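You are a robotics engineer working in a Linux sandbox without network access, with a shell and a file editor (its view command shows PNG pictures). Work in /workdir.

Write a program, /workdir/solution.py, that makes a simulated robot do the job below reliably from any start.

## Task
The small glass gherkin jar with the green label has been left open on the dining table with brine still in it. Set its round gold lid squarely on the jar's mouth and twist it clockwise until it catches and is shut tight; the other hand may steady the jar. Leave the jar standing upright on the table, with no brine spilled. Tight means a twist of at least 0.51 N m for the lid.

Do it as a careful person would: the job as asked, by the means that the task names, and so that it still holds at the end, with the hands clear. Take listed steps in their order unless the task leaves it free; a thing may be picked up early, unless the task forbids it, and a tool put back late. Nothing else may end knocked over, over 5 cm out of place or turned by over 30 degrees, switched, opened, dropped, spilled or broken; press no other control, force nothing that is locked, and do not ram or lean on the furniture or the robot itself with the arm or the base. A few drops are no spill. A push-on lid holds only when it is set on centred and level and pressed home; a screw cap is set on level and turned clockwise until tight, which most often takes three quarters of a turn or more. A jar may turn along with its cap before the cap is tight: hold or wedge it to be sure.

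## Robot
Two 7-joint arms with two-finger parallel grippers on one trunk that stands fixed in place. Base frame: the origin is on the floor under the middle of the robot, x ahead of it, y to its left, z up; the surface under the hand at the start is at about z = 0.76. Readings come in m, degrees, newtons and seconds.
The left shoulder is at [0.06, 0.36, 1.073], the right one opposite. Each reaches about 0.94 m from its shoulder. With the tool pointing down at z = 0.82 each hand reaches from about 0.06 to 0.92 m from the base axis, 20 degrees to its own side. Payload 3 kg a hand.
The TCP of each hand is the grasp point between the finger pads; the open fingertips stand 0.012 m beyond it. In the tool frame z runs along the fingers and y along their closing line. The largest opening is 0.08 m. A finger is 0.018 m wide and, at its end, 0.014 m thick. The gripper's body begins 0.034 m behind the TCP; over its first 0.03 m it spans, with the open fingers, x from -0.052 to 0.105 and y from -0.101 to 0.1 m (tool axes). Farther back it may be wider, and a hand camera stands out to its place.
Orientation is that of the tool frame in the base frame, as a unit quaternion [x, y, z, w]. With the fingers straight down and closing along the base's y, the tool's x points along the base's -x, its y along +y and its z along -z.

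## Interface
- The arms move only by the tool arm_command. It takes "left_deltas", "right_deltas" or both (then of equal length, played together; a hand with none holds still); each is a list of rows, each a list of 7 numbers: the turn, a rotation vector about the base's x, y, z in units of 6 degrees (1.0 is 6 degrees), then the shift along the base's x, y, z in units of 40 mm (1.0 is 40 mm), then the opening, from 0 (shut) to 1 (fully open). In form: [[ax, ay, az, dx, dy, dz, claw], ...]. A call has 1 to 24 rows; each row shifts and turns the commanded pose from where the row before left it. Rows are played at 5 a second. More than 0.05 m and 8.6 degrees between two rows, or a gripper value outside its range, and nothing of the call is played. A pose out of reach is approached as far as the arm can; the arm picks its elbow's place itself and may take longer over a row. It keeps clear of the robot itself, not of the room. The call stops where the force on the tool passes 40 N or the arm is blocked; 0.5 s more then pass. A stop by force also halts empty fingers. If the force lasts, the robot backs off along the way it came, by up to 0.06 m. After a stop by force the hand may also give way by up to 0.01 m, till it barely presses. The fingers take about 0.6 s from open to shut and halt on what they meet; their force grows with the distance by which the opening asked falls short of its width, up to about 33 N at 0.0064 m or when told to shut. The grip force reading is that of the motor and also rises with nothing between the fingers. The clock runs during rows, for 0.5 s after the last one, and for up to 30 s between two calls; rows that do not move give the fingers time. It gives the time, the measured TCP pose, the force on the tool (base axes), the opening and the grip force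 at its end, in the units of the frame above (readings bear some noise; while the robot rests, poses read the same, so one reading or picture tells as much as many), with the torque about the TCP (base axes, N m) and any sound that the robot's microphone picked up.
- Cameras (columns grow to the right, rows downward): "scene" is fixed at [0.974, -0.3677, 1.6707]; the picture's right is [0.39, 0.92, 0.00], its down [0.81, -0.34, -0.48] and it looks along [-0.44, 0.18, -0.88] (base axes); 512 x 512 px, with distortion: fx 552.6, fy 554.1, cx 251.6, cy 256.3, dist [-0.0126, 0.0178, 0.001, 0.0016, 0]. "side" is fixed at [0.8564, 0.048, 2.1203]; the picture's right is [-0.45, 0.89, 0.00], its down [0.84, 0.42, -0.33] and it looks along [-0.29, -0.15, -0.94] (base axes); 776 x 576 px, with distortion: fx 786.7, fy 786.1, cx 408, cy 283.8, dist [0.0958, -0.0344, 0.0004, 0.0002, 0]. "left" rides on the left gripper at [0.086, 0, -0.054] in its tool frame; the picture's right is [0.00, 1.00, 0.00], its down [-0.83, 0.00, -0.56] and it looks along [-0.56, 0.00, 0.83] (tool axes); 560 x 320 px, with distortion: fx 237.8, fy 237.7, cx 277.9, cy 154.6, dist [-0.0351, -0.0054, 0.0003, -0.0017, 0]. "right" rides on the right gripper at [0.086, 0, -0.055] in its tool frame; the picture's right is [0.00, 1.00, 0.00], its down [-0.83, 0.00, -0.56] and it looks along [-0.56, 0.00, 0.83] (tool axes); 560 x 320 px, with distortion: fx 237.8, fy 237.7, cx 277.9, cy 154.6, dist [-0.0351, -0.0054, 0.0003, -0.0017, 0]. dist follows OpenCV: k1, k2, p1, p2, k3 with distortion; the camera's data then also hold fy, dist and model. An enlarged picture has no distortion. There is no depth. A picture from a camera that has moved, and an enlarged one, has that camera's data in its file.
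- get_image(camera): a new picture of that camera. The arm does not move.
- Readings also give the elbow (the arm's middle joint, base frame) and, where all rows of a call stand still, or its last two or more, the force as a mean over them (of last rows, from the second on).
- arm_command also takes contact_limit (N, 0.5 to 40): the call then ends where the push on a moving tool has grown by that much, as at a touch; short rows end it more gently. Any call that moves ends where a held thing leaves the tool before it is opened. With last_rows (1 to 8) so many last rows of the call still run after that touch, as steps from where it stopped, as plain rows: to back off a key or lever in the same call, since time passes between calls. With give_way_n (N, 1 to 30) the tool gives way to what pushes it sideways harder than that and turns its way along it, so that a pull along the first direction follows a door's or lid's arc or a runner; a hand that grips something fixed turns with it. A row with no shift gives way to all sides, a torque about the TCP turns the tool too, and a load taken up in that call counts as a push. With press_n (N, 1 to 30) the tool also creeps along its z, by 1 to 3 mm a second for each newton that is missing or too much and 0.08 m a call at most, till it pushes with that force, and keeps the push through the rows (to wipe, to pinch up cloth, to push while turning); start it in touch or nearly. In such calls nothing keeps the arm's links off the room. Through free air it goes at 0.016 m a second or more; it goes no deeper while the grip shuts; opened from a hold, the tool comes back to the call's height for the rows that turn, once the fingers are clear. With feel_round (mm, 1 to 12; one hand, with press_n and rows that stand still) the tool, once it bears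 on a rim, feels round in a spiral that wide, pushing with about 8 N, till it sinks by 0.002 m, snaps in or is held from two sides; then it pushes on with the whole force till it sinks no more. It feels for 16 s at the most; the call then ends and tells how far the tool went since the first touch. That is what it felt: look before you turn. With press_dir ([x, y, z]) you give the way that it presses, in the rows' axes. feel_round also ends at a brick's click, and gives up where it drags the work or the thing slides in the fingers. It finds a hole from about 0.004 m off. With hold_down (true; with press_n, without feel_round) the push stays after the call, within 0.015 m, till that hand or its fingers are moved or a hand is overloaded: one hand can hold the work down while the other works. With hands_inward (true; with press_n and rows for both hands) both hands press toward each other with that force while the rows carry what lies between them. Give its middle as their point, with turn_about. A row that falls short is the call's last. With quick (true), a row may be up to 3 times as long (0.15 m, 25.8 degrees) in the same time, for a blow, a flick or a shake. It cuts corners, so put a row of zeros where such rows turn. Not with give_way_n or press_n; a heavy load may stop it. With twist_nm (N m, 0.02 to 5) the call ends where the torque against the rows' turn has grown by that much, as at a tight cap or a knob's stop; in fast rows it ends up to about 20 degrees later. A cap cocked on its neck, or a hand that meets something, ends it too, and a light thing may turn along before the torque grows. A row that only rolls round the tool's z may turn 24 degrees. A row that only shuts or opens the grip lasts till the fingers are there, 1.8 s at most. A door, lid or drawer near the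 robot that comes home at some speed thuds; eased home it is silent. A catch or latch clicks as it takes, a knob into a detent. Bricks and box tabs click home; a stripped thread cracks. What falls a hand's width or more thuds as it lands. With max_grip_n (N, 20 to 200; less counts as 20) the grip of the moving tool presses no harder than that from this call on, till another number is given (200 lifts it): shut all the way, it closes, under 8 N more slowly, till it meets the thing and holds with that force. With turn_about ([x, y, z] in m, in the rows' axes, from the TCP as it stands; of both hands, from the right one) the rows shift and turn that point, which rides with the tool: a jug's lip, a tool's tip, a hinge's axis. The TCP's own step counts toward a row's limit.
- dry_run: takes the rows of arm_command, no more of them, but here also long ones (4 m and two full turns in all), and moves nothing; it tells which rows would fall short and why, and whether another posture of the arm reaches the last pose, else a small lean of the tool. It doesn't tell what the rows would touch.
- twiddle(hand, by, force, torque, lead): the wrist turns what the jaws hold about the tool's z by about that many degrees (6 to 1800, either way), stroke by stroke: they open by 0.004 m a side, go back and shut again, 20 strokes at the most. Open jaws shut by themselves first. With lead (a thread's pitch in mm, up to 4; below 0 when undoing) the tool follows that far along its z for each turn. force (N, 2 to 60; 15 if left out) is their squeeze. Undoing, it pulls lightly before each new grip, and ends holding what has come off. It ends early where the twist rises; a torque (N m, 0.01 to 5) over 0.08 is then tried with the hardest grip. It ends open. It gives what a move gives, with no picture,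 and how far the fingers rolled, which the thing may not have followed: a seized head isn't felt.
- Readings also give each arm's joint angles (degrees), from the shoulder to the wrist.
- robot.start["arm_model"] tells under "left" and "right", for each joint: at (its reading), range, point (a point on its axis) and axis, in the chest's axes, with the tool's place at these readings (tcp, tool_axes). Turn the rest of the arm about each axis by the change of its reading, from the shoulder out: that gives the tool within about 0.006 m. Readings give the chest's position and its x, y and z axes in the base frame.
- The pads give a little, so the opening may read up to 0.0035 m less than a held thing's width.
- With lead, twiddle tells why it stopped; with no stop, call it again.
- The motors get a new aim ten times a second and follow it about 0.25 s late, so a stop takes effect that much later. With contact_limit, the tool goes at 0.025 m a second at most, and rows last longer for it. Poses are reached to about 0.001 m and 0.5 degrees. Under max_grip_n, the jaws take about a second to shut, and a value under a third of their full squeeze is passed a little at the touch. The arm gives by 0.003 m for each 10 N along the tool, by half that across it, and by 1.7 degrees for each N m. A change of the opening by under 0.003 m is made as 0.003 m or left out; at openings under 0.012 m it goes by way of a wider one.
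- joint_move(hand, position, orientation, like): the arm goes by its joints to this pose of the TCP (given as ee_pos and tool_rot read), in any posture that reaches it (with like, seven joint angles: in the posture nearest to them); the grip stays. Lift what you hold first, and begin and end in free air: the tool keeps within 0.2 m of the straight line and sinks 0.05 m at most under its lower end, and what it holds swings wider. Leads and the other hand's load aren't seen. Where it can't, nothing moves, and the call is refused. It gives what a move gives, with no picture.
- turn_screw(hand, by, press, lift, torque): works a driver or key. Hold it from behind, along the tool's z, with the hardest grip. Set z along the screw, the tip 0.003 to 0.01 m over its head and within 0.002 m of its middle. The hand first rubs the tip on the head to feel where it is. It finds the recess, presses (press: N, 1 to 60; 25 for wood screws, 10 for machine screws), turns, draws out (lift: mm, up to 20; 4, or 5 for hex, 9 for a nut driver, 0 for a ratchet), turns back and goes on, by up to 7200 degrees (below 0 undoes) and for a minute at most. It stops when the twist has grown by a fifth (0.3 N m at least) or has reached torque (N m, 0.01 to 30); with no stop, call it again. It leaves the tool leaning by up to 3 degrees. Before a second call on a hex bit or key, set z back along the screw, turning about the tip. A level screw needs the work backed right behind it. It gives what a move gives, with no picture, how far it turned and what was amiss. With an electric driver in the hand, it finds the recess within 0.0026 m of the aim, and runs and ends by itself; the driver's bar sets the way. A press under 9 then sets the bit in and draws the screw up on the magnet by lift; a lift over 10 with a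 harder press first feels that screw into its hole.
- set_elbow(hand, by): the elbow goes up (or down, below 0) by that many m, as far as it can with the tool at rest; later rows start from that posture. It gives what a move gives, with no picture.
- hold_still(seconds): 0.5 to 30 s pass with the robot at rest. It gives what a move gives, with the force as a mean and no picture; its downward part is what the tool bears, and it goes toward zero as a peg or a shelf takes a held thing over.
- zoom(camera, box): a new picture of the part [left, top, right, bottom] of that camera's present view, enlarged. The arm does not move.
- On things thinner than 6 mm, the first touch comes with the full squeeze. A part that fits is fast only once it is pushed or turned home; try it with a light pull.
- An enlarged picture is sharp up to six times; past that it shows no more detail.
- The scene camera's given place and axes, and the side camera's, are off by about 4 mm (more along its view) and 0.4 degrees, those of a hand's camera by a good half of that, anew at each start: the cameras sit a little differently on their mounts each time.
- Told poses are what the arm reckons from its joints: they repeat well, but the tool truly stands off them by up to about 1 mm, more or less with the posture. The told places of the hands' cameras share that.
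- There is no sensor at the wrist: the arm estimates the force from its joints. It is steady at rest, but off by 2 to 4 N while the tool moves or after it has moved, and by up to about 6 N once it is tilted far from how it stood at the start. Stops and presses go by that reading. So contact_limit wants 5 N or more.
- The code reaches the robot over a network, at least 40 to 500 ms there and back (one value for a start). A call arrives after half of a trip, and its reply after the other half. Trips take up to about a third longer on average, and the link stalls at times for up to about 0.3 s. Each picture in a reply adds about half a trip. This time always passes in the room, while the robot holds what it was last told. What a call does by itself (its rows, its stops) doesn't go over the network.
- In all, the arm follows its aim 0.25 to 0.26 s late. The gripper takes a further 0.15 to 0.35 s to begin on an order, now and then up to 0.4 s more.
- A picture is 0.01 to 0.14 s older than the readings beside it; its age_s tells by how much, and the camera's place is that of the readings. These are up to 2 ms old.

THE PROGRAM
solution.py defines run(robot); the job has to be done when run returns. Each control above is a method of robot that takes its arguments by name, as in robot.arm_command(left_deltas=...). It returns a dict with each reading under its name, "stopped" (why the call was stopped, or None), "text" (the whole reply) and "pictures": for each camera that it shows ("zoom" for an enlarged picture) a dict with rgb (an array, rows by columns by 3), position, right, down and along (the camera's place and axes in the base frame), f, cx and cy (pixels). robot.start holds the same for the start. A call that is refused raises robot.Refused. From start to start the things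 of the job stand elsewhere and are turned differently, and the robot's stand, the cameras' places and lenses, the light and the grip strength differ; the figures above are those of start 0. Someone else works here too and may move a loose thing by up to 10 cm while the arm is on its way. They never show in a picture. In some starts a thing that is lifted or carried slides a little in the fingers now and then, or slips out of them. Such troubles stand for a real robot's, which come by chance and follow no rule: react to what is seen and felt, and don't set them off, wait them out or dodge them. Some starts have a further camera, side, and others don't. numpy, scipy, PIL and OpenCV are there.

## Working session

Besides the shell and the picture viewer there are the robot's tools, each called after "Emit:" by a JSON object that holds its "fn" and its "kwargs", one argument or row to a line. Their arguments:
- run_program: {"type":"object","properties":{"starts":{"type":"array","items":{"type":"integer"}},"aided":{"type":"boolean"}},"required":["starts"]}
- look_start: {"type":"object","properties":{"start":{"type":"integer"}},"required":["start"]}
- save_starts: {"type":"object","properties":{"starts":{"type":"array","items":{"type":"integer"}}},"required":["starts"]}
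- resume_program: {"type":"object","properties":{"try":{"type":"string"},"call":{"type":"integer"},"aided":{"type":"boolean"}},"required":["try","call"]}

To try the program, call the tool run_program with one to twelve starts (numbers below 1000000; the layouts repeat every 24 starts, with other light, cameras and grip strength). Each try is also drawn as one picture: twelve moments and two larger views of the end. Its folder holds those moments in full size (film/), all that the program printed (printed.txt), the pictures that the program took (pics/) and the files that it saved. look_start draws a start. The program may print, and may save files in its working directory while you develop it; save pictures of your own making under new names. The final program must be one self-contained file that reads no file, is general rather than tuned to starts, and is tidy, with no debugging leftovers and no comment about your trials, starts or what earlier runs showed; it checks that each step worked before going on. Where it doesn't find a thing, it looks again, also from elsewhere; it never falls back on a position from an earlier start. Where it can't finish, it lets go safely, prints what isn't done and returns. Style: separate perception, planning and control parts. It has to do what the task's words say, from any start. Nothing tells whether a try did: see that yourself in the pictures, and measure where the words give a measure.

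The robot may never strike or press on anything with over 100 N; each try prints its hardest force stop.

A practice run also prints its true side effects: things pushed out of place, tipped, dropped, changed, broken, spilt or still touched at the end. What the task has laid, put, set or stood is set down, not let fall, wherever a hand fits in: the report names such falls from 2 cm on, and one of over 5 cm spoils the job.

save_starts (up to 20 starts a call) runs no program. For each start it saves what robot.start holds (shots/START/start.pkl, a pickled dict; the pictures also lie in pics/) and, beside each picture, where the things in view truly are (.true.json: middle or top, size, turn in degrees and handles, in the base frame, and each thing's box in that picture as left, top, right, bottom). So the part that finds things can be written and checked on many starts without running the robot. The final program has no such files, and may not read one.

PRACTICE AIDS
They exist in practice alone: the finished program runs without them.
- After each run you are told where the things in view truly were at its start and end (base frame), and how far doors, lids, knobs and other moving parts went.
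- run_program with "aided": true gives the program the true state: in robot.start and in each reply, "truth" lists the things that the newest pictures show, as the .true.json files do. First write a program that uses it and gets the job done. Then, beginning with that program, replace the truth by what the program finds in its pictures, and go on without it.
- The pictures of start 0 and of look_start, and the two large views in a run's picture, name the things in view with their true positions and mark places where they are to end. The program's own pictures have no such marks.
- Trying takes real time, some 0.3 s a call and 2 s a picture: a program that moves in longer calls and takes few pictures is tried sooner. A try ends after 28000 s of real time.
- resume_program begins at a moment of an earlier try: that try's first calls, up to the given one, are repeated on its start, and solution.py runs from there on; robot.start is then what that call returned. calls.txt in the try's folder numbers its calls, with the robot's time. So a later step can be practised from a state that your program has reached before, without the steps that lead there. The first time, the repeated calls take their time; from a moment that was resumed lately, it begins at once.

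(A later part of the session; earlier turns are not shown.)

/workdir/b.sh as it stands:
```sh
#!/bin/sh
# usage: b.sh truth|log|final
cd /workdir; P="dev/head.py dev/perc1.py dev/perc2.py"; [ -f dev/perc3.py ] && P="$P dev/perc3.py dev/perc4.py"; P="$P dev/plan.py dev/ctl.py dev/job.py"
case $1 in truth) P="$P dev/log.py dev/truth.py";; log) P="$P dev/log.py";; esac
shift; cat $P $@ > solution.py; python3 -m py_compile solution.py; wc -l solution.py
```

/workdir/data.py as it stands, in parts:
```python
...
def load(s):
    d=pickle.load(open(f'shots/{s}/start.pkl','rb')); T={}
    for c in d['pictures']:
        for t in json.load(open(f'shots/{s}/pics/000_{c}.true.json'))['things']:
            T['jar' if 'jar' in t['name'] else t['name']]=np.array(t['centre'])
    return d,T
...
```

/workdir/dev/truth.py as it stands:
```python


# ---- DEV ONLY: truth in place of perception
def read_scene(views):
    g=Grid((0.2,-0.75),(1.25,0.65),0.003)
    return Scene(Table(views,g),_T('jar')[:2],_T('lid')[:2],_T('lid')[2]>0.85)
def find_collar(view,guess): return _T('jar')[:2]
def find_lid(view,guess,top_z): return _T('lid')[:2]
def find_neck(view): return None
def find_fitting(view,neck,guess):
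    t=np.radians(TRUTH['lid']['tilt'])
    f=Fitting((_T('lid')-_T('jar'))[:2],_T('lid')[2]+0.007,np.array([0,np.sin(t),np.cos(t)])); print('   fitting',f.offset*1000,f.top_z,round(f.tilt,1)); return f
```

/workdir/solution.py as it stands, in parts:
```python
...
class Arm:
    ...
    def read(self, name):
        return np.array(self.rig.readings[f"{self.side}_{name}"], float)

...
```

Emit:
{"fn": "run_program", "kwargs": {
  "starts": [115,110,121,119,116,101,106],
  "aided": true
}}

```text
start 115: the program ran to its end; ended at 237 s after 155 calls; force stops 0; side effects: none; picture: runs/034_start115/film.png
truly, at the start (base frame, m): finished gherkins jar middle [0.732, -0.179, 0.814], turned 165.0 degrees; lid middle [0.573, 0.092, 0.767], turned -45.0 degrees
truly, at the end (base frame, m): finished gherkins jar middle [0.734, -0.177, 0.814], turned 152.0 degrees; lid middle [0.734, -0.177, 0.865], turned 14.0 degrees
('jar', array([ 0.732, -0.179,  0.814])) ('lid', array([0.573, 0.092, 0.767]))
   . survey jar [ 0. -1.] lid [2. 1.] on False
   . locate right find_collar err [-0.2 -0.3] mount [-2.7  0.3 -3.5] j7 2
   . grip right True 0.0562 19.2
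   . survey jar [0. 2.] lid [2. 1.] on False
   . locate right find_collar err [ 0.5 -0. ] mount [-3.2  0.1 -3.7] j7 -15
   . grip right False 0.0713 24.9
   . locate left find_lid err [0.2 0.4] mount [-1.   0.6 -3.5] j7 -42
   . fitting [ 0.4 -0.4] z 0.8915 tilt 1.0
   . fitting [-0.   0.7] z 0.8858 tilt 0.9
   . fitting [-0.1 -0.5] z 0.8858 tilt 0.7
   . fitting [ 0.4 -0.1] z 0.8746 tilt 0.4
   . locate left find_lid err [0.9 1.5] mount [-1.4 -0.5 -6.3] j7 -12
   . stroke 66 -0.02 F [-3.  0.  5.]
   . stroke 132 0.04 F [-2. -0.  5.]
   . stroke 198 -0.02 F [-0. -1.  0.]
   . stroke 263 0.75 F [-0.  0. -1.]
   . stroke 282 0.86 F [-1.  5.  1.]
   . stroke 286 0.97 F [ 2. -1.  1.]
   . fitting [1.9 3.2] z 0.8720 tilt 0.8
   . survey jar [-2. -1.] lid [-2. -1.] on True
   . locate right find_lid err [-1.  -0.6] mount [-2.8 -0.8 -5.4] j7 40
   . grip right True 0.0598 18.9
   . survey jar [3. 0.] lid [3. 0.] on True
The jar is shut tight and stands in its place.

start 110: the program ran to its end; ended at 272 s after 167 calls; force stops 0; side effects: none; picture: runs/034_start110/film.png
truly, at the start (base frame, m): finished gherkins jar middle [0.751, -0.097, 0.814], turned -137.0 degrees; lid middle [0.573, 0.092, 0.767], turned -45.0 degrees
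truly, at the end (base frame, m): finished gherkins jar middle [0.753, -0.095, 0.814], turned -145.0 degrees; lid middle [0.753, -0.095, 0.865], turned 18.0 degrees
('jar', array([ 0.751, -0.097,  0.814])) ('lid', array([0.573, 0.092, 0.767]))
   . survey jar [0. 0.] lid [-4.  1.] on False
   . locate right find_collar err [ 0.2 -0.3] mount [-0.5  0.3 -3.9] j7 3
   . grip right True 0.0556 20.7
   ! t28 carry_jar ['stopped in row 6 (right hand): the held thing left the tool; the commanded pose is now the measured one']
   . lost 0.0525 0.1 [ 0.7117 -0.0827  0.8876]
Setback: the right hand lost its hold.
   . survey jar [-1.  0.] lid [-4.  1.] on False
   . locate right find_collar err [-0.2  0.5] mount [-0.7  0.1 -3.9] j7 4
   . grip right True 0.056 21.3
   . survey jar [-1. -2.] lid [-4.  1.] on False
   . locate right find_collar err [0.5 0.4] mount [-0.5 -0.2 -2.2] j7 -15
   . grip right False 0.07 43.0
   . locate left find_lid err [-0.4  0.8] mount [ 1.7 -0.3 -4. ] j7 -39
   . fitting [ 1.  -1.3] z 0.8895 tilt 0.8
   . fitting [ 0.6 -0.8] z 0.8860 tilt 0.8
   . fitting [-0.4  0.5] z 0.8860 tilt 0.9
   . fitting [-0.4 -0.6] z 0.8859 tilt 0.8
   . fitting [ 0.5 -0.1] z 0.8744 tilt 0.4
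   . locate left find_lid err [0.4 0.7] mount [ 2.2 -1.9 -5.7] j7 -12
   . stroke 66 -0.07 F [-2.  3.  7.]
   . stroke 132 0.06 F [-3.  2.  6.]
   . stroke 198 -0.01 F [-3. -0.  1.]
   . stroke 264 0.64 F [-0. -1.  1.]
   . stroke 272 1.00 F [-3. -1.  1.]
   . fitting [-0.   0.2] z 0.8716 tilt 0.7
   . survey jar [-6. -2.] lid [-6. -2.] on True
   . locate right find_lid err [-0.9 -1. ] mount [-0.3 -0.5 -5.5] j7 28
   . grip right True 0.0598 17.1
   . survey jar [-1. -4.] lid [-1. -4.] on True
The jar is shut tight and stands in its place.

start 121: the program ran to its end; ended at 251 s after 147 calls; force stops 0; side effects: none; picture: runs/034_start121/film.png
truly, at the start (base frame, m): finished gherkins jar middle [0.626, -0.518, 0.814], turned 127.0 degrees; lid middle [0.47, 0.01, 0.767], turned -90.0 degrees
truly, at the end (base frame, m): finished gherkins jar middle [0.625, -0.509, 0.814], turned 125.0 degrees; lid middle [0.625, -0.509, 0.865], turned -55.0 degrees
('jar', array([ 0.626, -0.518,  0.814])) ('lid', array([0.47 , 0.01 , 0.767]))
   . survey jar [ 5. -1.] lid [0. 2.] on False
   . locate right find_collar err [-0.7 -0.3] mount [-0.   1.5 -0.9] j7 -45
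   . grip right True 0.0556 20.4
   . survey jar [ 4. -1.] lid [0. 2.] on False
   . locate right find_collar err [-0. -0.] mount [ 0.3  2.8 -1.4] j7 -21
   . grip right False 0.0692 42.7
   . locate left find_lid err [-0.1  1.7] mount [-0.6 -2.1 -1.7] j7 12
   . fitting [-0.  -0.8] z 0.8905 tilt 0.4
   . fitting [-0.3 -0.1] z 0.8865 tilt 0.6
   . fitting [-0.   0.1] z 0.8746 tilt 0.2
   . locate left find_lid err [0.5 1.3] mount [-0.3 -3.3 -6.3] j7 -2
   . stroke 66 -0.03 F [-2. -0.  6.]
   . stroke 131 0.21 F [-4. -2.  3.]
   . stroke 198 0.04 F [-2. -2.  0.]
   . stroke 263 0.82 F [-2.  0.  2.]
   . stroke 267 0.93 F [-4. -1.  1.]
   . fitting [0.  0.2] z 0.8716 tilt 0.4
   . survey jar [5. 2.] lid [5. 2.] on True
   . locate right find_lid err [0.5 1. ] mount [ 0.4  2.3 -1.7] j7 -48
   . grip right True 0.0606 17.1
   . survey jar [1. 2.] lid [1. 2.] on True
The jar is shut tight and stands in its place.

start 119: the program ran to its end; ended at 219 s after 146 calls; force stops 0; side effects: none; picture: runs/034_start119/film.png
truly, at the start (base frame, m): finished gherkins jar middle [0.865, 0.055, 0.814], turned -4.0 degrees; lid middle [0.643, 0.021, 0.767], turned -45.0 degrees
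truly, at the end (base frame, m): finished gherkins jar middle [0.866, 0.055, 0.814], turned -5.0 degrees
('jar', array([0.865, 0.055, 0.814])) ('lid', array([0.643, 0.021, 0.767]))
   . survey jar [ 1. -2.] lid [-2.  0.] on False
   . locate left find_collar err [-1.6  1.1] mount [-1.1 -1.5 -1.7] j7 12
   . grip left True 0.0553 18.2
   . survey jar [-1. -3.] lid [-2.  0.] on False
   . locate right find_collar err [ 0.3 -0.7] mount [0.2 0.7 1.3] j7 -24
   . grip right False 0.0713 23.0
   . locate left find_lid err [-1.9  0.7] mount [-0.4 -0.9  0.1] j7 -65
   . fitting [1.1 0.1] z 0.8907 tilt 0.6
   . fitting [0.4 0. ] z 0.8857 tilt 0.3
   . fitting [-0.2 -0.4] z 0.8744 tilt 0.8
   . locate left find_lid err [-1.   0.9] mount [-0.6 -2.1 -3.4] j7 -8
   . stroke 66 0.01 F [ 2. -1.  6.]
   . stroke 132 0.06 F [0. 2. 7.]
   . stroke 198 0.07 F [ 3. -3. -1.]
   . stroke 264 0.86 F [-2. -1. -0.]
   . stroke 271 0.93 F [-2. -1.  2.]
   . fitting [-0.1 -0.4] z 0.8715 tilt 0.8
   . survey jar [-2. -4.] lid [-2. -4.] on True
   . locate left find_lid err [-1.9  1.1] mount [-0.8 -2.1 -5. ] j7 30
   . grip left True 0.0603 18.4
   . survey jar [-3. -4.] lid [-3. -4.] on True
The jar is shut tight and stands in its place.

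start 116: the program ran to its end; ended at 289 s after 168 calls; force stops 0; side effects: none; picture: runs/034_start116/film.png
truly, at the start (base frame, m): finished gherkins jar middle [0.792, -0.116, 0.814], turned -27.0 degrees; lid middle [0.47, 0.11, 0.767], turned -90.0 degrees
truly, at the end (base frame, m): finished gherkins jar middle [0.795, -0.115, 0.814], turned -27.0 degrees; lid middle [0.795, -0.115, 0.865], turned -55.0 degrees
('jar', array([ 0.792, -0.116,  0.814])) ('lid', array([0.47 , 0.11 , 0.767]))
   . survey jar [0. 0.] lid [-3.  1.] on False
   . locate right find_collar err [ 0.2 -0.1] mount [-1.4  1.6 -6.8] j7 5
   . grip right True 0.056 18.5
   . survey jar [ 0. -2.] lid [-3. -2.] on False
   . locate right find_collar err [-0.3 -0.5] mount [-1.2  2.4 -5.2] j7 -14
   . grip right False 0.0693 31.3
   . locate left find_lid err [ 0.2 -0.4] mount [ 0.8  0.7 -1.8] j7 -14
   . fitting [-0.6 -0.1] z 0.8911 tilt 0.9
   . fitting [0.2 0.7] z 0.8869 tilt 0.8
   . fitting [ 0.3 -0. ] z 0.8857 tilt 0.8
   . fitting [ 0.4 -0.4] z 0.8746 tilt 1.1
   . locate left find_lid err [0.5 0.4] mount [ 0.5 -0.4 -4.2] j7 -11
   . stroke 66 -0.07 F [-2.  2.  8.]
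   . stroke 132 0.12 F [-5. -3.  5.]
   . stroke 198 0.04 F [-2.  3. -1.]
   . stroke 263 0.95 F [-2. -1. -2.]
   . stroke 271 0.91 F [-1. -1.  0.]
   . fitting [ 0.3 -0.1] z 0.8717 tilt 0.5
   . survey jar [-3.  0.] lid [-3.  0.] on True
   . locate right find_lid err [-1.9 -0.6] mount [-2.   1.5 -8.3] j7 36
   . grip right True 0.0602 17.8
   ! t242 return_jar.carry_jar ['stopped in row 9 (right hand): the held thing left the tool; the commanded pose is now the measured one']
   . lost 0.058 0.0 [ 0.6593 -0.0581  0.892 ]
Setback: the right hand lost its hold.
   . survey jar [ 1. -1.] lid [ 1. -1.] on True
   . locate right find_lid err [-1.3 -1. ] mount [-1.7  0.9 -8.2] j7 26
   . grip right True 0.0602 18.3
   . survey jar [ 2. -2.] lid [ 2. -2.] on True
The jar is shut tight and stands in its place.

start 101: the program ran to its end; ended at 229 s after 147 calls; force stops 0; side effects: none; picture: runs/034_start101/film.png
truly, at the start (base frame, m): finished gherkins jar middle [0.784, -0.162, 0.814], turned -149.0 degrees; lid middle [0.608, 0.057, 0.767], turned -45.0 degrees
truly, at the end (base frame, m): finished gherkins jar middle [0.785, -0.16, 0.814], turned -149.0 degrees; lid middle [0.785, -0.16, 0.865], turned 48.0 degrees
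('jar', array([ 0.784, -0.162,  0.814])) ('lid', array([0.608, 0.057, 0.767]))
   . survey jar [-2. -4.] lid [-3.  0.] on False
   . locate right find_collar err [-0.8 -0.2] mount [-0.8  2.1  1.9] j7 3
   . grip right True 0.0558 20.7
   . survey jar [-1. -2.] lid [-3.  0.] on False
   . locate right find_collar err [-0.2  0. ] mount [-1.   2.9  1.8] j7 -19
   . grip right False 0.07 35.1
   . locate left find_lid err [-0.9 -0.8] mount [1.4 0.6 3.4] j7 -51
   . fitting [ 0.3 -0.6] z 0.8882 tilt 0.9
   . fitting [-0.7  0.6] z 0.8858 tilt 0.6
   . fitting [ 0.6 -0.1] z 0.8862 tilt 0.4
   . fitting [0.  0.2] z 0.8860 tilt 0.6
   . fitting [ 0.4 -0. ] z 0.8743 tilt 0.7
   . locate left find_lid err [-0.4 -0.7] mount [ 1.8 -0.9  1.1] j7 -9
   . stroke 66 0.08 F [-2.  3.  9.]
   . stroke 132 0.08 F [-3.  2.  6.]
   . stroke 198 0.12 F [-2.  0.  1.]
   . stroke 264 0.73 F [ 0. -1.  2.]
   . stroke 265 0.86 F [-0.  1.  1.]
   . fitting [ 0.1 -0. ] z 0.8720 tilt 0.6
   . survey jar [-4. -5.] lid [-4. -5.] on True
   . locate right find_lid err [-0.2 -1.5] mount [-0.3  2.5  0.5] j7 32
   . grip right True 0.0605 18.0
   . survey jar [-3.  1.] lid [-3.  1.] on True
The jar is shut tight and stands in its place.

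start 106: the program ran to its end; ended at 282 s after 194 calls; force stops 0; side effects: none; picture: runs/034_start106/film.png
truly, at the start (base frame, m): finished gherkins jar middle [0.747, -0.135, 0.814], turned -70.0 degrees; lid middle [0.608, 0.198, 0.767], turned -45.0 degrees
truly, at the end (base frame, m): finished gherkins jar middle [0.746, -0.133, 0.814], turned -71.0 degrees; lid middle [0.746, -0.133, 0.865], turned 46.0 degrees
('jar', array([ 0.747, -0.135,  0.814])) ('lid', array([0.608, 0.198, 0.767]))
   . survey jar [-7. -7.] lid [-3.  0.] on False
   . locate right find_collar err [ 0.2 -1. ] mount [-0.8 -0.1  1.4] j7 3
   . grip right True 0.0566 18.8
   . survey jar [-4. -2.] lid [-3.  0.] on False
   . locate right find_collar err [0.3 1.2] mount [-1.5 -0.2  0.2] j7 -12
   . grip right False 0.0714 38.3
   . locate left find_lid err [-2.1  0.1] mount [-1.5 -0.8  0.1] j7 -74
   . fitting [ 0.1 -0.1] z 0.8898 tilt 0.6
   . fitting [ 0.4 -0.1] z 0.8746 tilt 0.6
   . locate left find_lid err [-0.7  2. ] mount [-1.7 -2.3 -3.1] j7 -15
   . stroke 66 0.03 F [ 3. -2.  6.]
   . stroke 132 -0.00 F [ 0. -2.  7.]
   . stroke 198 0.13 F [ 2. -2. -1.]
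   . stroke 263 0.75 F [ 0. -2. -2.]
   . stroke 270 0.85 F [ 0. -2. -0.]
   . fitting [ 0.4 -0.2] z 0.8717 tilt 0.5
   . survey jar [-3. -8.] lid [-3. -8.] on True
   . locate right find_lid err [-0.4 -0.6] mount [-0.8 -0.8 -1.6] j7 38
   . grip right True 0.0597 19.3
   ! t195 return_jar.carry_jar ['stopped in row 6 (right hand): the held thing left the tool; the commanded pose is now the measured one']
   . lost 0.0581 0.1 [ 0.5808 -0.0197  0.8909]
Setback: the right hand lost its hold.
   . survey jar [-2. -8.] lid [-2. -8.] on True
   . locate right find_lid err [ 0.7 -0.6] mount [-0.1 -0.3  0.1] j7 38
   . grip right True 0.06 18.7
   ! t220 return_jar.carry_jar ['stopped in row 5 (right hand): the held thing left the tool; the commanded pose is now the measured one']
   . lost 0.0578 0.1 [ 0.6084 -0.0388  0.8915]
Setback: the right hand lost its hold.
   . survey jar [-7. -7.] lid [-7. -7.] on True
   . locate right find_lid err [-1.  -0.7] mount [-0.7 -0.6 -1.6] j7 37
   . grip right True 0.0597 19.1
   ! t245 return_jar.carry_jar ['stopped in row 9 (right hand): the held thing left the tool; the commanded pose is now the measured one']
   . lost 0.0574 0.0 [ 0.6435 -0.0625  0.8909]
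Setback: the right hand lost its hold.
   . survey jar [-8. -8.] lid [-8. -8.] on True
   . locate right find_lid err [ 1.1 -0.7] mount [-0.  -0.2 -0.2] j7 28
   . grip right True 0.0597 18.8
   . survey jar [-3. -8.] lid [-3. -8.] on True
The jar is shut tight and stands in its place.
```

```bash
cd /workdir && python3 - <<'EOF'
import glob, pickle, numpy as np, re
for d in sorted(glob.glob('runs/02[34]_*')+glob.glob('runs/034_*')):
    fs=sorted(glob.glob(d+'/p[0-9]*.pkl'))
    first=open(d+'/printed.txt').readline()
    nums=[float(x) for x in re.findall(r'-?\d+\.\d*',first)]
    if len(nums)<6: continue
    jar0,lid0=np.array(nums[:2]),np.array(nums[3:5])
    dl=dj=0; carried=False
    for f in fs:
        p=pickle.load(open(f,'rb')); t=p['truth']
        if 'seat_lid' in p['where']: break
        if 'lid' in t: dl=max(dl,np.linalg.norm(np.array(t['lid']['centre'][:2])-lid0))
        if not carried: dj=max(dj,np.linalg.norm(np.array(t['jar']['centre'][:2])-jar0))
        if 'close_in' in p['where']: carried=True
    print(d, round(dj,3), round(dl,3))
EOF
./b.sh final; python3 -m pyflakes solution.py 2>&1 | head; python3 -m pycodestyle --max-line-length=120 solution.py 2>&1 | head; awk 'length>120{print FILENAME": "FNR}' solution.py; grep -n "print(\|open(\|pickle\|truth" solution.py; python3 - <<'EOF'
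import ast,re
src=open('/workdir/solution.py').read(); t=ast.parse(src)
names=set()
for n in ast.walk(t):
    if isinstance(n,(ast.FunctionDef,ast.ClassDef)): names.add(n.name)
    if isinstance(n,ast.alias): names.add((n.asname or n.name).split('.')[0])
for n in t.body:
    if isinstance(n,ast.Assign):
        for x in n.targets:
            if isinstance(x,ast.Name): names.add(x.id)
print('used once:',[n for n in names if len(re.findall(r'\b'+n+r'\b',src))<2])
print('3 blank lines:', '\n\n\n\n' in src)
EOF
```

```text
runs/023_start48 0 0
runs/023_start49 0 0
runs/023_start51 0 0
runs/023_start68 0 0
runs/024_start100 0 0
runs/024_start101 0 0
runs/024_start102 0 0
runs/024_start103 0 0
runs/024_start104 0 0
runs/024_start105 0 0
runs/024_start106 0 0
runs/024_start107 0 0
runs/024_start108 0 0
runs/024_start109 0 0
runs/024_start110 0 0
runs/024_start111 0 0
runs/034_start101 0 0
runs/034_start106 0 0
runs/034_start110 0 0
runs/034_start115 0 0
runs/034_start116 0 0
runs/034_start119 0 0
runs/034_start121 0 0
1007 solution.py
python3.13: No module named pyflakes
python3.13: No module named pycodestyle
749:                print(f"Setback: {setback}.")
1007:    print("Not done: " + "; ".join(undone) + "." if undone else "The jar is shut tight and stands in its place.")
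used once: ['run']
3 blank lines: False
```

Emit:
{"fn": "run_program", "kwargs": {
  "starts": [124,125,126,127,128,129,130,131,132,133,134,135]
}}

```text
start 124: the program ran to its end; ended at 160 s after 104 calls; force stops 0; side effects: none; picture: runs/035_start124/film.png
truly, at the start (base frame, m): finished gherkins jar middle [0.634, -0.024, 0.814], turned 1.0 degrees; lid middle [0.608, 0.128, 0.767], turned -45.0 degrees
truly, at the end (base frame, m): finished gherkins jar middle [0.634, -0.024, 0.814], turned 1.0 degrees; lid middle [0.634, -0.024, 0.865], turned 23.0 degrees
The jar is shut tight and stands in its place.

start 125: the program ran to its end; ended at 223 s after 145 calls; force stops 0; side effects: none; picture: runs/035_start125/film.png
truly, at the start (base frame, m): finished gherkins jar middle [0.784, -0.162, 0.814], turned -149.0 degrees; lid middle [0.608, 0.057, 0.767], turned -45.0 degrees
truly, at the end (base frame, m): finished gherkins jar middle [0.787, -0.161, 0.814], turned -150.0 degrees; lid middle [0.787, -0.161, 0.865], turned 53.0 degrees
The jar is shut tight and stands in its place.

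start 126: the program ran to its end; ended at 140 s after 97 calls; force stops 0; side effects: none; picture: runs/035_start126/film.png
truly, at the start (base frame, m): finished gherkins jar middle [0.572, -0.092, 0.814], turned -94.0 degrees; lid middle [0.643, 0.021, 0.767], turned -45.0 degrees
truly, at the end (base frame, m): finished gherkins jar middle [0.572, -0.092, 0.814], turned -95.0 degrees; lid middle [0.572, -0.092, 0.865], turned 75.0 degrees
The jar is shut tight and stands in its place.

start 127: the program ran to its end; ended at 157 s after 94 calls; force stops 0; side effects: none; picture: runs/035_start127/film.png
truly, at the start (base frame, m): finished gherkins jar middle [0.59, -0.109, 0.814], turned 73.0 degrees; lid middle [0.608, 0.057, 0.767], turned -45.0 degrees
truly, at the end (base frame, m): finished gherkins jar middle [0.59, -0.108, 0.814], turned 72.0 degrees; lid middle [0.59, -0.108, 0.865], turned 45.0 degrees
The jar is shut tight and stands in its place.

start 128: the program ran to its end; ended at 243 s after 144 calls; force stops 0; side effects: none; picture: runs/035_start128/film.png
truly, at the start (base frame, m): finished gherkins jar middle [0.676, -0.253, 0.814], turned 104.0 degrees; lid middle [0.608, 0.057, 0.767], turned -45.0 degrees
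truly, at the end (base frame, m): finished gherkins jar middle [0.688, -0.243, 0.814], turned 99.0 degrees; lid middle [0.688, -0.243, 0.865], turned 50.0 degrees
The jar is shut tight and stands in its place.

start 129: the program ran to its end; ended at 214 s after 138 calls; force stops 0; side effects: none; picture: runs/035_start129/film.png
truly, at the start (base frame, m): finished gherkins jar middle [0.793, 0.113, 0.814], turned 140.0 degrees; lid middle [0.608, 0.057, 0.767], turned -45.0 degrees
truly, at the end (base frame, m): finished gherkins jar middle [0.794, 0.114, 0.814], turned 141.0 degrees
The jar is shut tight and stands in its place.

start 130: the program ran to its end; ended at 212 s after 140 calls; force stops 0; side effects: none; picture: runs/035_start130/film.png
truly, at the start (base frame, m): finished gherkins jar middle [0.747, -0.135, 0.814], turned -70.0 degrees; lid middle [0.608, 0.198, 0.767], turned -45.0 degrees
truly, at the end (base frame, m): finished gherkins jar middle [0.748, -0.135, 0.814], turned -72.0 degrees; lid middle [0.748, -0.135, 0.865], turned 44.0 degrees
The jar is shut tight and stands in its place.

start 131: the program ran to its end; ended at 257 s after 146 calls; force stops 0; side effects: none; picture: runs/035_start131/film.png
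truly, at the start (base frame, m): finished gherkins jar middle [0.723, -0.254, 0.814], turned -48.0 degrees; lid middle [0.679, 0.057, 0.767], turned -45.0 degrees
truly, at the end (base frame, m): finished gherkins jar middle [0.736, -0.244, 0.814], turned -57.0 degrees; lid middle [0.736, -0.244, 0.865], turned 73.0 degrees
The jar is shut tight and stands in its place.

start 132: the program ran to its end; ended at 215 s after 145 calls; force stops 0; side effects: none; picture: runs/035_start132/film.png
truly, at the start (base frame, m): finished gherkins jar middle [0.714, -0.302, 0.814], turned 8.0 degrees; lid middle [0.608, 0.057, 0.767], turned -45.0 degrees
truly, at the end (base frame, m): finished gherkins jar middle [0.725, -0.292, 0.814], turned 5.0 degrees; lid middle [0.725, -0.292, 0.865], turned 49.0 degrees
The jar is shut tight and stands in its place.

start 133: the program ran to its end; ended at 258 s after 152 calls; force stops 0; side effects: none; picture: runs/035_start133/film.png
truly, at the start (base frame, m): finished gherkins jar middle [0.655, -0.13, 0.814], turned -70.0 degrees; lid middle [0.643, 0.092, 0.767], turned -45.0 degrees
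truly, at the end (base frame, m): finished gherkins jar middle [0.656, -0.128, 0.814], turned -76.0 degrees; lid middle [0.656, -0.128, 0.865], turned 53.0 degrees
The jar is shut tight and stands in its place.

start 134: the program ran to its end; ended at 274 s after 177 calls; force stops 0; side effects: none; picture: runs/035_start134/film.png
truly, at the start (base frame, m): finished gherkins jar middle [0.751, -0.097, 0.814], turned -137.0 degrees; lid middle [0.573, 0.092, 0.767], turned -45.0 degrees
truly, at the end (base frame, m): finished gherkins jar middle [0.751, -0.096, 0.814], turned -145.0 degrees; lid middle [0.751, -0.096, 0.865], turned 30.0 degrees
Setback: the right hand lost its hold.
Setback: the right hand lost its hold.
The jar is shut tight and stands in its place.

start 135: the program ran to its end; ended at 185 s after 99 calls; force stops 0; side effects: none; picture: runs/035_start135/film.png
truly, at the start (base frame, m): finished gherkins jar middle [0.545, -0.101, 0.814], turned 171.0 degrees; lid middle [0.643, 0.021, 0.767], turned -45.0 degrees
truly, at the end (base frame, m): finished gherkins jar middle [0.544, -0.101, 0.814], turned 170.0 degrees; lid middle [0.544, -0.101, 0.865], turned 76.0 degrees
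The jar is shut tight and stands in its place.
```

Emit:
{"fn": "run_program", "kwargs": {
  "starts": [136,137,138,139,140,141,142,143,144,145,146,147]
}}

```text
start 136: the program ran to its end; ended at 272 s after 182 calls; force stops 0; side effects: none; picture: runs/036_start136/film.png
truly, at the start (base frame, m): finished gherkins jar middle [0.775, -0.041, 0.814], turned -143.0 degrees; lid middle [0.643, 0.021, 0.767], turned -45.0 degrees
truly, at the end (base frame, m): finished gherkins jar middle [0.777, -0.04, 0.814], turned -145.0 degrees; lid middle [0.777, -0.04, 0.865], turned 72.0 degrees
Setback: the right hand lost its hold.
Setback: the right hand lost its hold.
The jar is shut tight and stands in its place.

start 137: the program ran to its end; ended at 243 s after 135 calls; force stops 0; side effects: none; picture: runs/036_start137/film.png
truly, at the start (base frame, m): finished gherkins jar middle [0.655, -0.164, 0.814], turned 15.0 degrees; lid middle [0.643, 0.092, 0.767], turned -45.0 degrees
truly, at the end (base frame, m): finished gherkins jar middle [0.665, -0.162, 0.814], turned 14.0 degrees; lid middle [0.665, -0.162, 0.865], turned 62.0 degrees
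The jar is shut tight and stands in its place.

start 138: the program ran to its end; ended at 252 s after 151 calls; force stops 0; side effects: none; picture: runs/036_start138/film.png
truly, at the start (base frame, m): finished gherkins jar middle [0.728, -0.097, 0.814], turned -83.0 degrees; lid middle [0.679, 0.057, 0.767], turned -45.0 degrees
truly, at the end (base frame, m): finished gherkins jar middle [0.728, -0.095, 0.814], turned -84.0 degrees; lid middle [0.728, -0.095, 0.865], turned 81.0 degrees
The jar is shut tight and stands in its place.

start 139: the program ran to its end; ended at 232 s after 151 calls; force stops 0; side effects: none; picture: runs/036_start139/film.png
truly, at the start (base frame, m): finished gherkins jar middle [0.732, -0.179, 0.814], turned 165.0 degrees; lid middle [0.573, 0.092, 0.767], turned -45.0 degrees
truly, at the end (base frame, m): finished gherkins jar middle [0.732, -0.178, 0.814], turned 154.0 degrees; lid middle [0.732, -0.178, 0.865], turned 15.0 degrees
The jar is shut tight and stands in its place.

start 140: the program ran to its end; ended at 300 s after 189 calls; force stops 0; side effects: none; picture: runs/036_start140/film.png
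truly, at the start (base frame, m): finished gherkins jar middle [0.792, -0.116, 0.814], turned -27.0 degrees; lid middle [0.47, 0.11, 0.767], turned -90.0 degrees
truly, at the end (base frame, m): finished gherkins jar middle [0.793, -0.117, 0.814], turned -25.0 degrees; lid middle [0.793, -0.117, 0.864], turned -55.0 degrees
Setback: the right hand lost its hold.
Setback: the right hand lost its hold.
The jar is shut tight and stands in its place.

start 141: the program ran to its end; ended at 242 s after 150 calls; force stops 0; side effects: none; picture: runs/036_start141/film.png
truly, at the start (base frame, m): finished gherkins jar middle [0.73, -0.128, 0.814], turned -25.0 degrees; lid middle [0.573, 0.092, 0.767], turned -45.0 degrees
truly, at the end (base frame, m): finished gherkins jar middle [0.732, -0.127, 0.814], turned -26.0 degrees; lid middle [0.732, -0.127, 0.865], turned 26.0 degrees
The jar is shut tight and stands in its place.

start 142: the program ran to its end; ended at 316 s after 207 calls; force stops 0; side effects: none; picture: runs/036_start142/film.png
truly, at the start (base frame, m): finished gherkins jar middle [0.639, -0.269, 0.814], turned 15.0 degrees; lid middle [0.67, 0.11, 0.767], turned -90.0 degrees
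truly, at the end (base frame, m): finished gherkins jar middle [0.64, -0.269, 0.814], turned 20.0 degrees; lid middle [0.64, -0.269, 0.865], turned 5.0 degrees
Setback: the right hand lost its hold.
Setback: the right hand lost its hold.
Setback: the right hand lost its hold.
The jar is shut tight and stands in its place.

start 143: the program ran to its end; ended at 276 s after 153 calls; force stops 0; side effects: none; picture: runs/036_start143/film.png
truly, at the start (base frame, m): finished gherkins jar middle [0.865, 0.055, 0.814], turned -4.0 degrees; lid middle [0.643, 0.021, 0.767], turned -45.0 degrees
truly, at the end (base frame, m): finished gherkins jar middle [0.867, 0.054, 0.814], turned -11.0 degrees
The jar is shut tight and stands in its place.

start 144: the program ran to its end; ended at 238 s after 149 calls; force stops 0; side effects: none; picture: runs/036_start144/film.png
truly, at the start (base frame, m): finished gherkins jar middle [0.641, -0.463, 0.814], turned 37.0 degrees; lid middle [0.57, 0.11, 0.767], turned -90.0 degrees
truly, at the end (base frame, m): finished gherkins jar middle [0.638, -0.456, 0.814], turned 36.0 degrees; lid middle [0.638, -0.456, 0.865], turned -19.0 degrees
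The jar is shut tight and stands in its place.

start 145: the program ran to its end; ended at 257 s after 173 calls; force stops 0; side effects: none; picture: runs/036_start145/film.png
truly, at the start (base frame, m): finished gherkins jar middle [0.626, -0.518, 0.814], turned 127.0 degrees; lid middle [0.47, 0.01, 0.767], turned -90.0 degrees
truly, at the end (base frame, m): finished gherkins jar middle [0.628, -0.519, 0.814], turned 124.0 degrees; lid middle [0.628, -0.519, 0.865], turned -52.0 degrees
Setback: the right hand lost its hold.
The jar is shut tight and stands in its place.

start 146: the program ran to its end; ended at 223 s after 135 calls; force stops 0; side effects: none; picture: runs/036_start146/film.png
truly, at the start (base frame, m): finished gherkins jar middle [0.765, -0.115, 0.814], turned 115.0 degrees; lid middle [0.608, 0.057, 0.767], turned -45.0 degrees
truly, at the end (base frame, m): finished gherkins jar middle [0.766, -0.115, 0.814], turned 113.0 degrees; lid middle [0.766, -0.115, 0.865], turned 48.0 degrees
The jar is shut tight and stands in its place.

start 147: the program ran to its end; ended at 224 s after 138 calls; force stops 0; side effects: none; picture: runs/036_start147/film.png
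truly, at the start (base frame, m): finished gherkins jar middle [0.634, -0.182, 0.814], turned -68.0 degrees; lid middle [0.573, 0.092, 0.767], turned -45.0 degrees
truly, at the end (base frame, m): finished gherkins jar middle [0.633, -0.183, 0.814], turned -70.0 degrees; lid middle [0.633, -0.183, 0.865], turned 26.0 degrees
The jar is shut tight and stands in its place.
```

View /workdir/runs/035_start129/film.png

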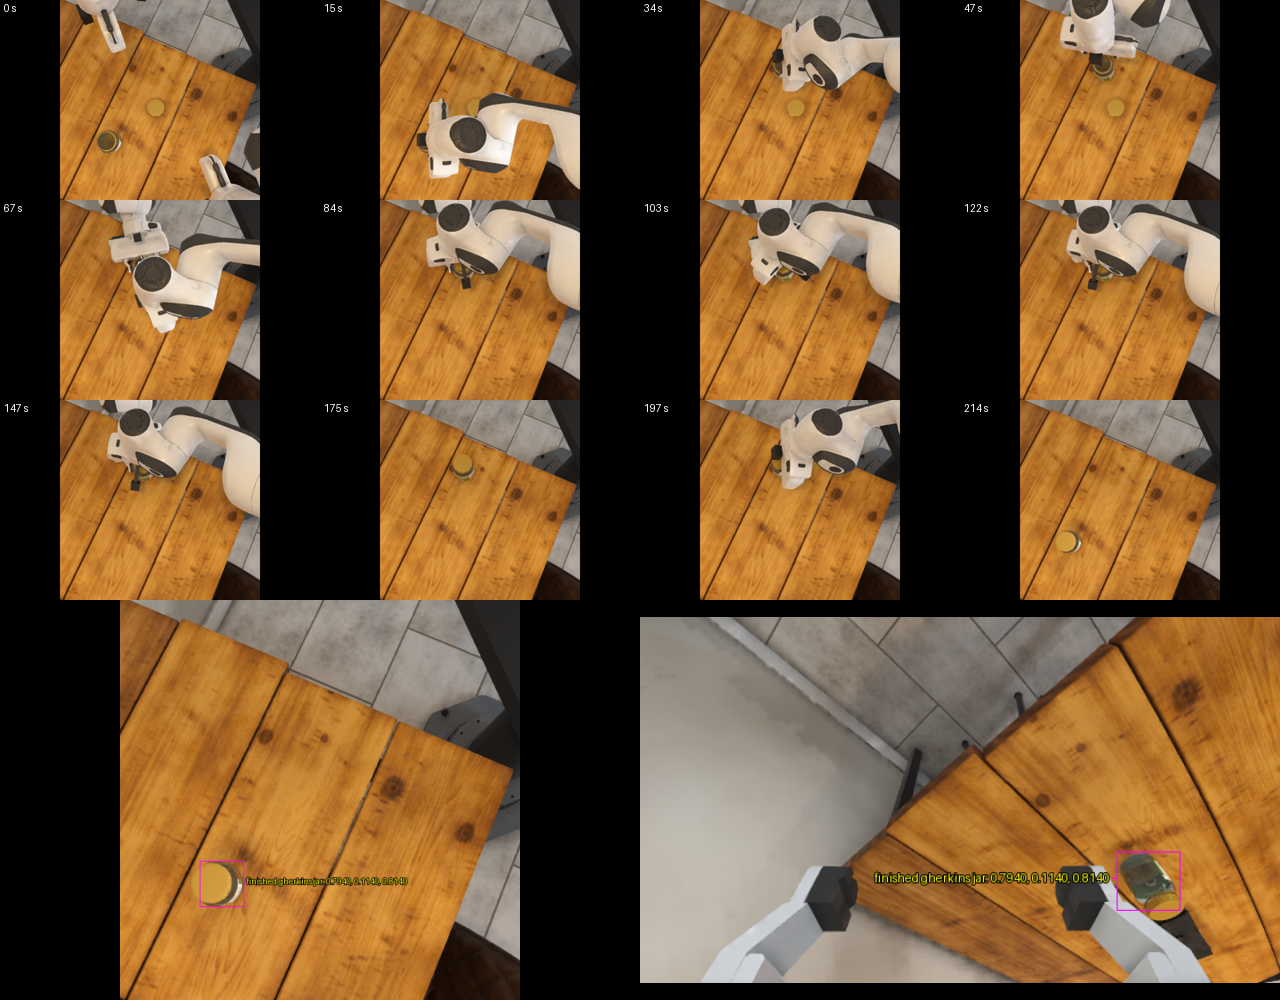

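```bash
cd /workdir && python3 - <<'EOF'
import cv2, numpy as np
a=[cv2.imread(f'runs/036_start{s}/film.png')[600:] for s in (143,142)]
cv2.imwrite('ends_142_143.png', np.vstack(a))
EOF
cmp solution.py runs/036_start147/solution.py && cmp solution.py runs/035_start124/solution.py && echo "solution.py is the one that was tried"; grep -c "lost its hold" runs/03[56]_*/printed.txt | grep -v ":0"
```

```text
solution.py is the one that was tried
runs/035_start134/printed.txt:2
runs/036_start136/printed.txt:2
runs/036_start140/printed.txt:2
runs/036_start142/printed.txt:3
runs/036_start145/printed.txt:1
```

View /workdir/ends_142_143.png

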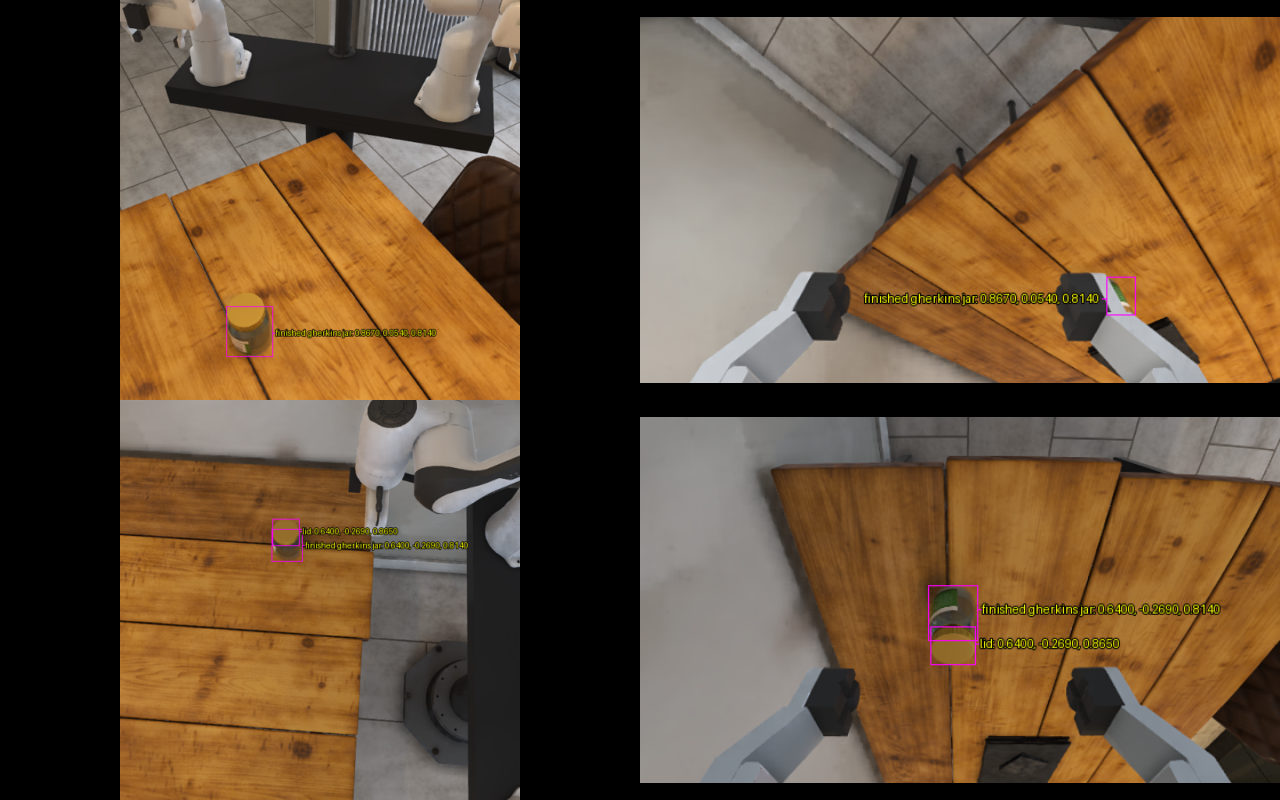

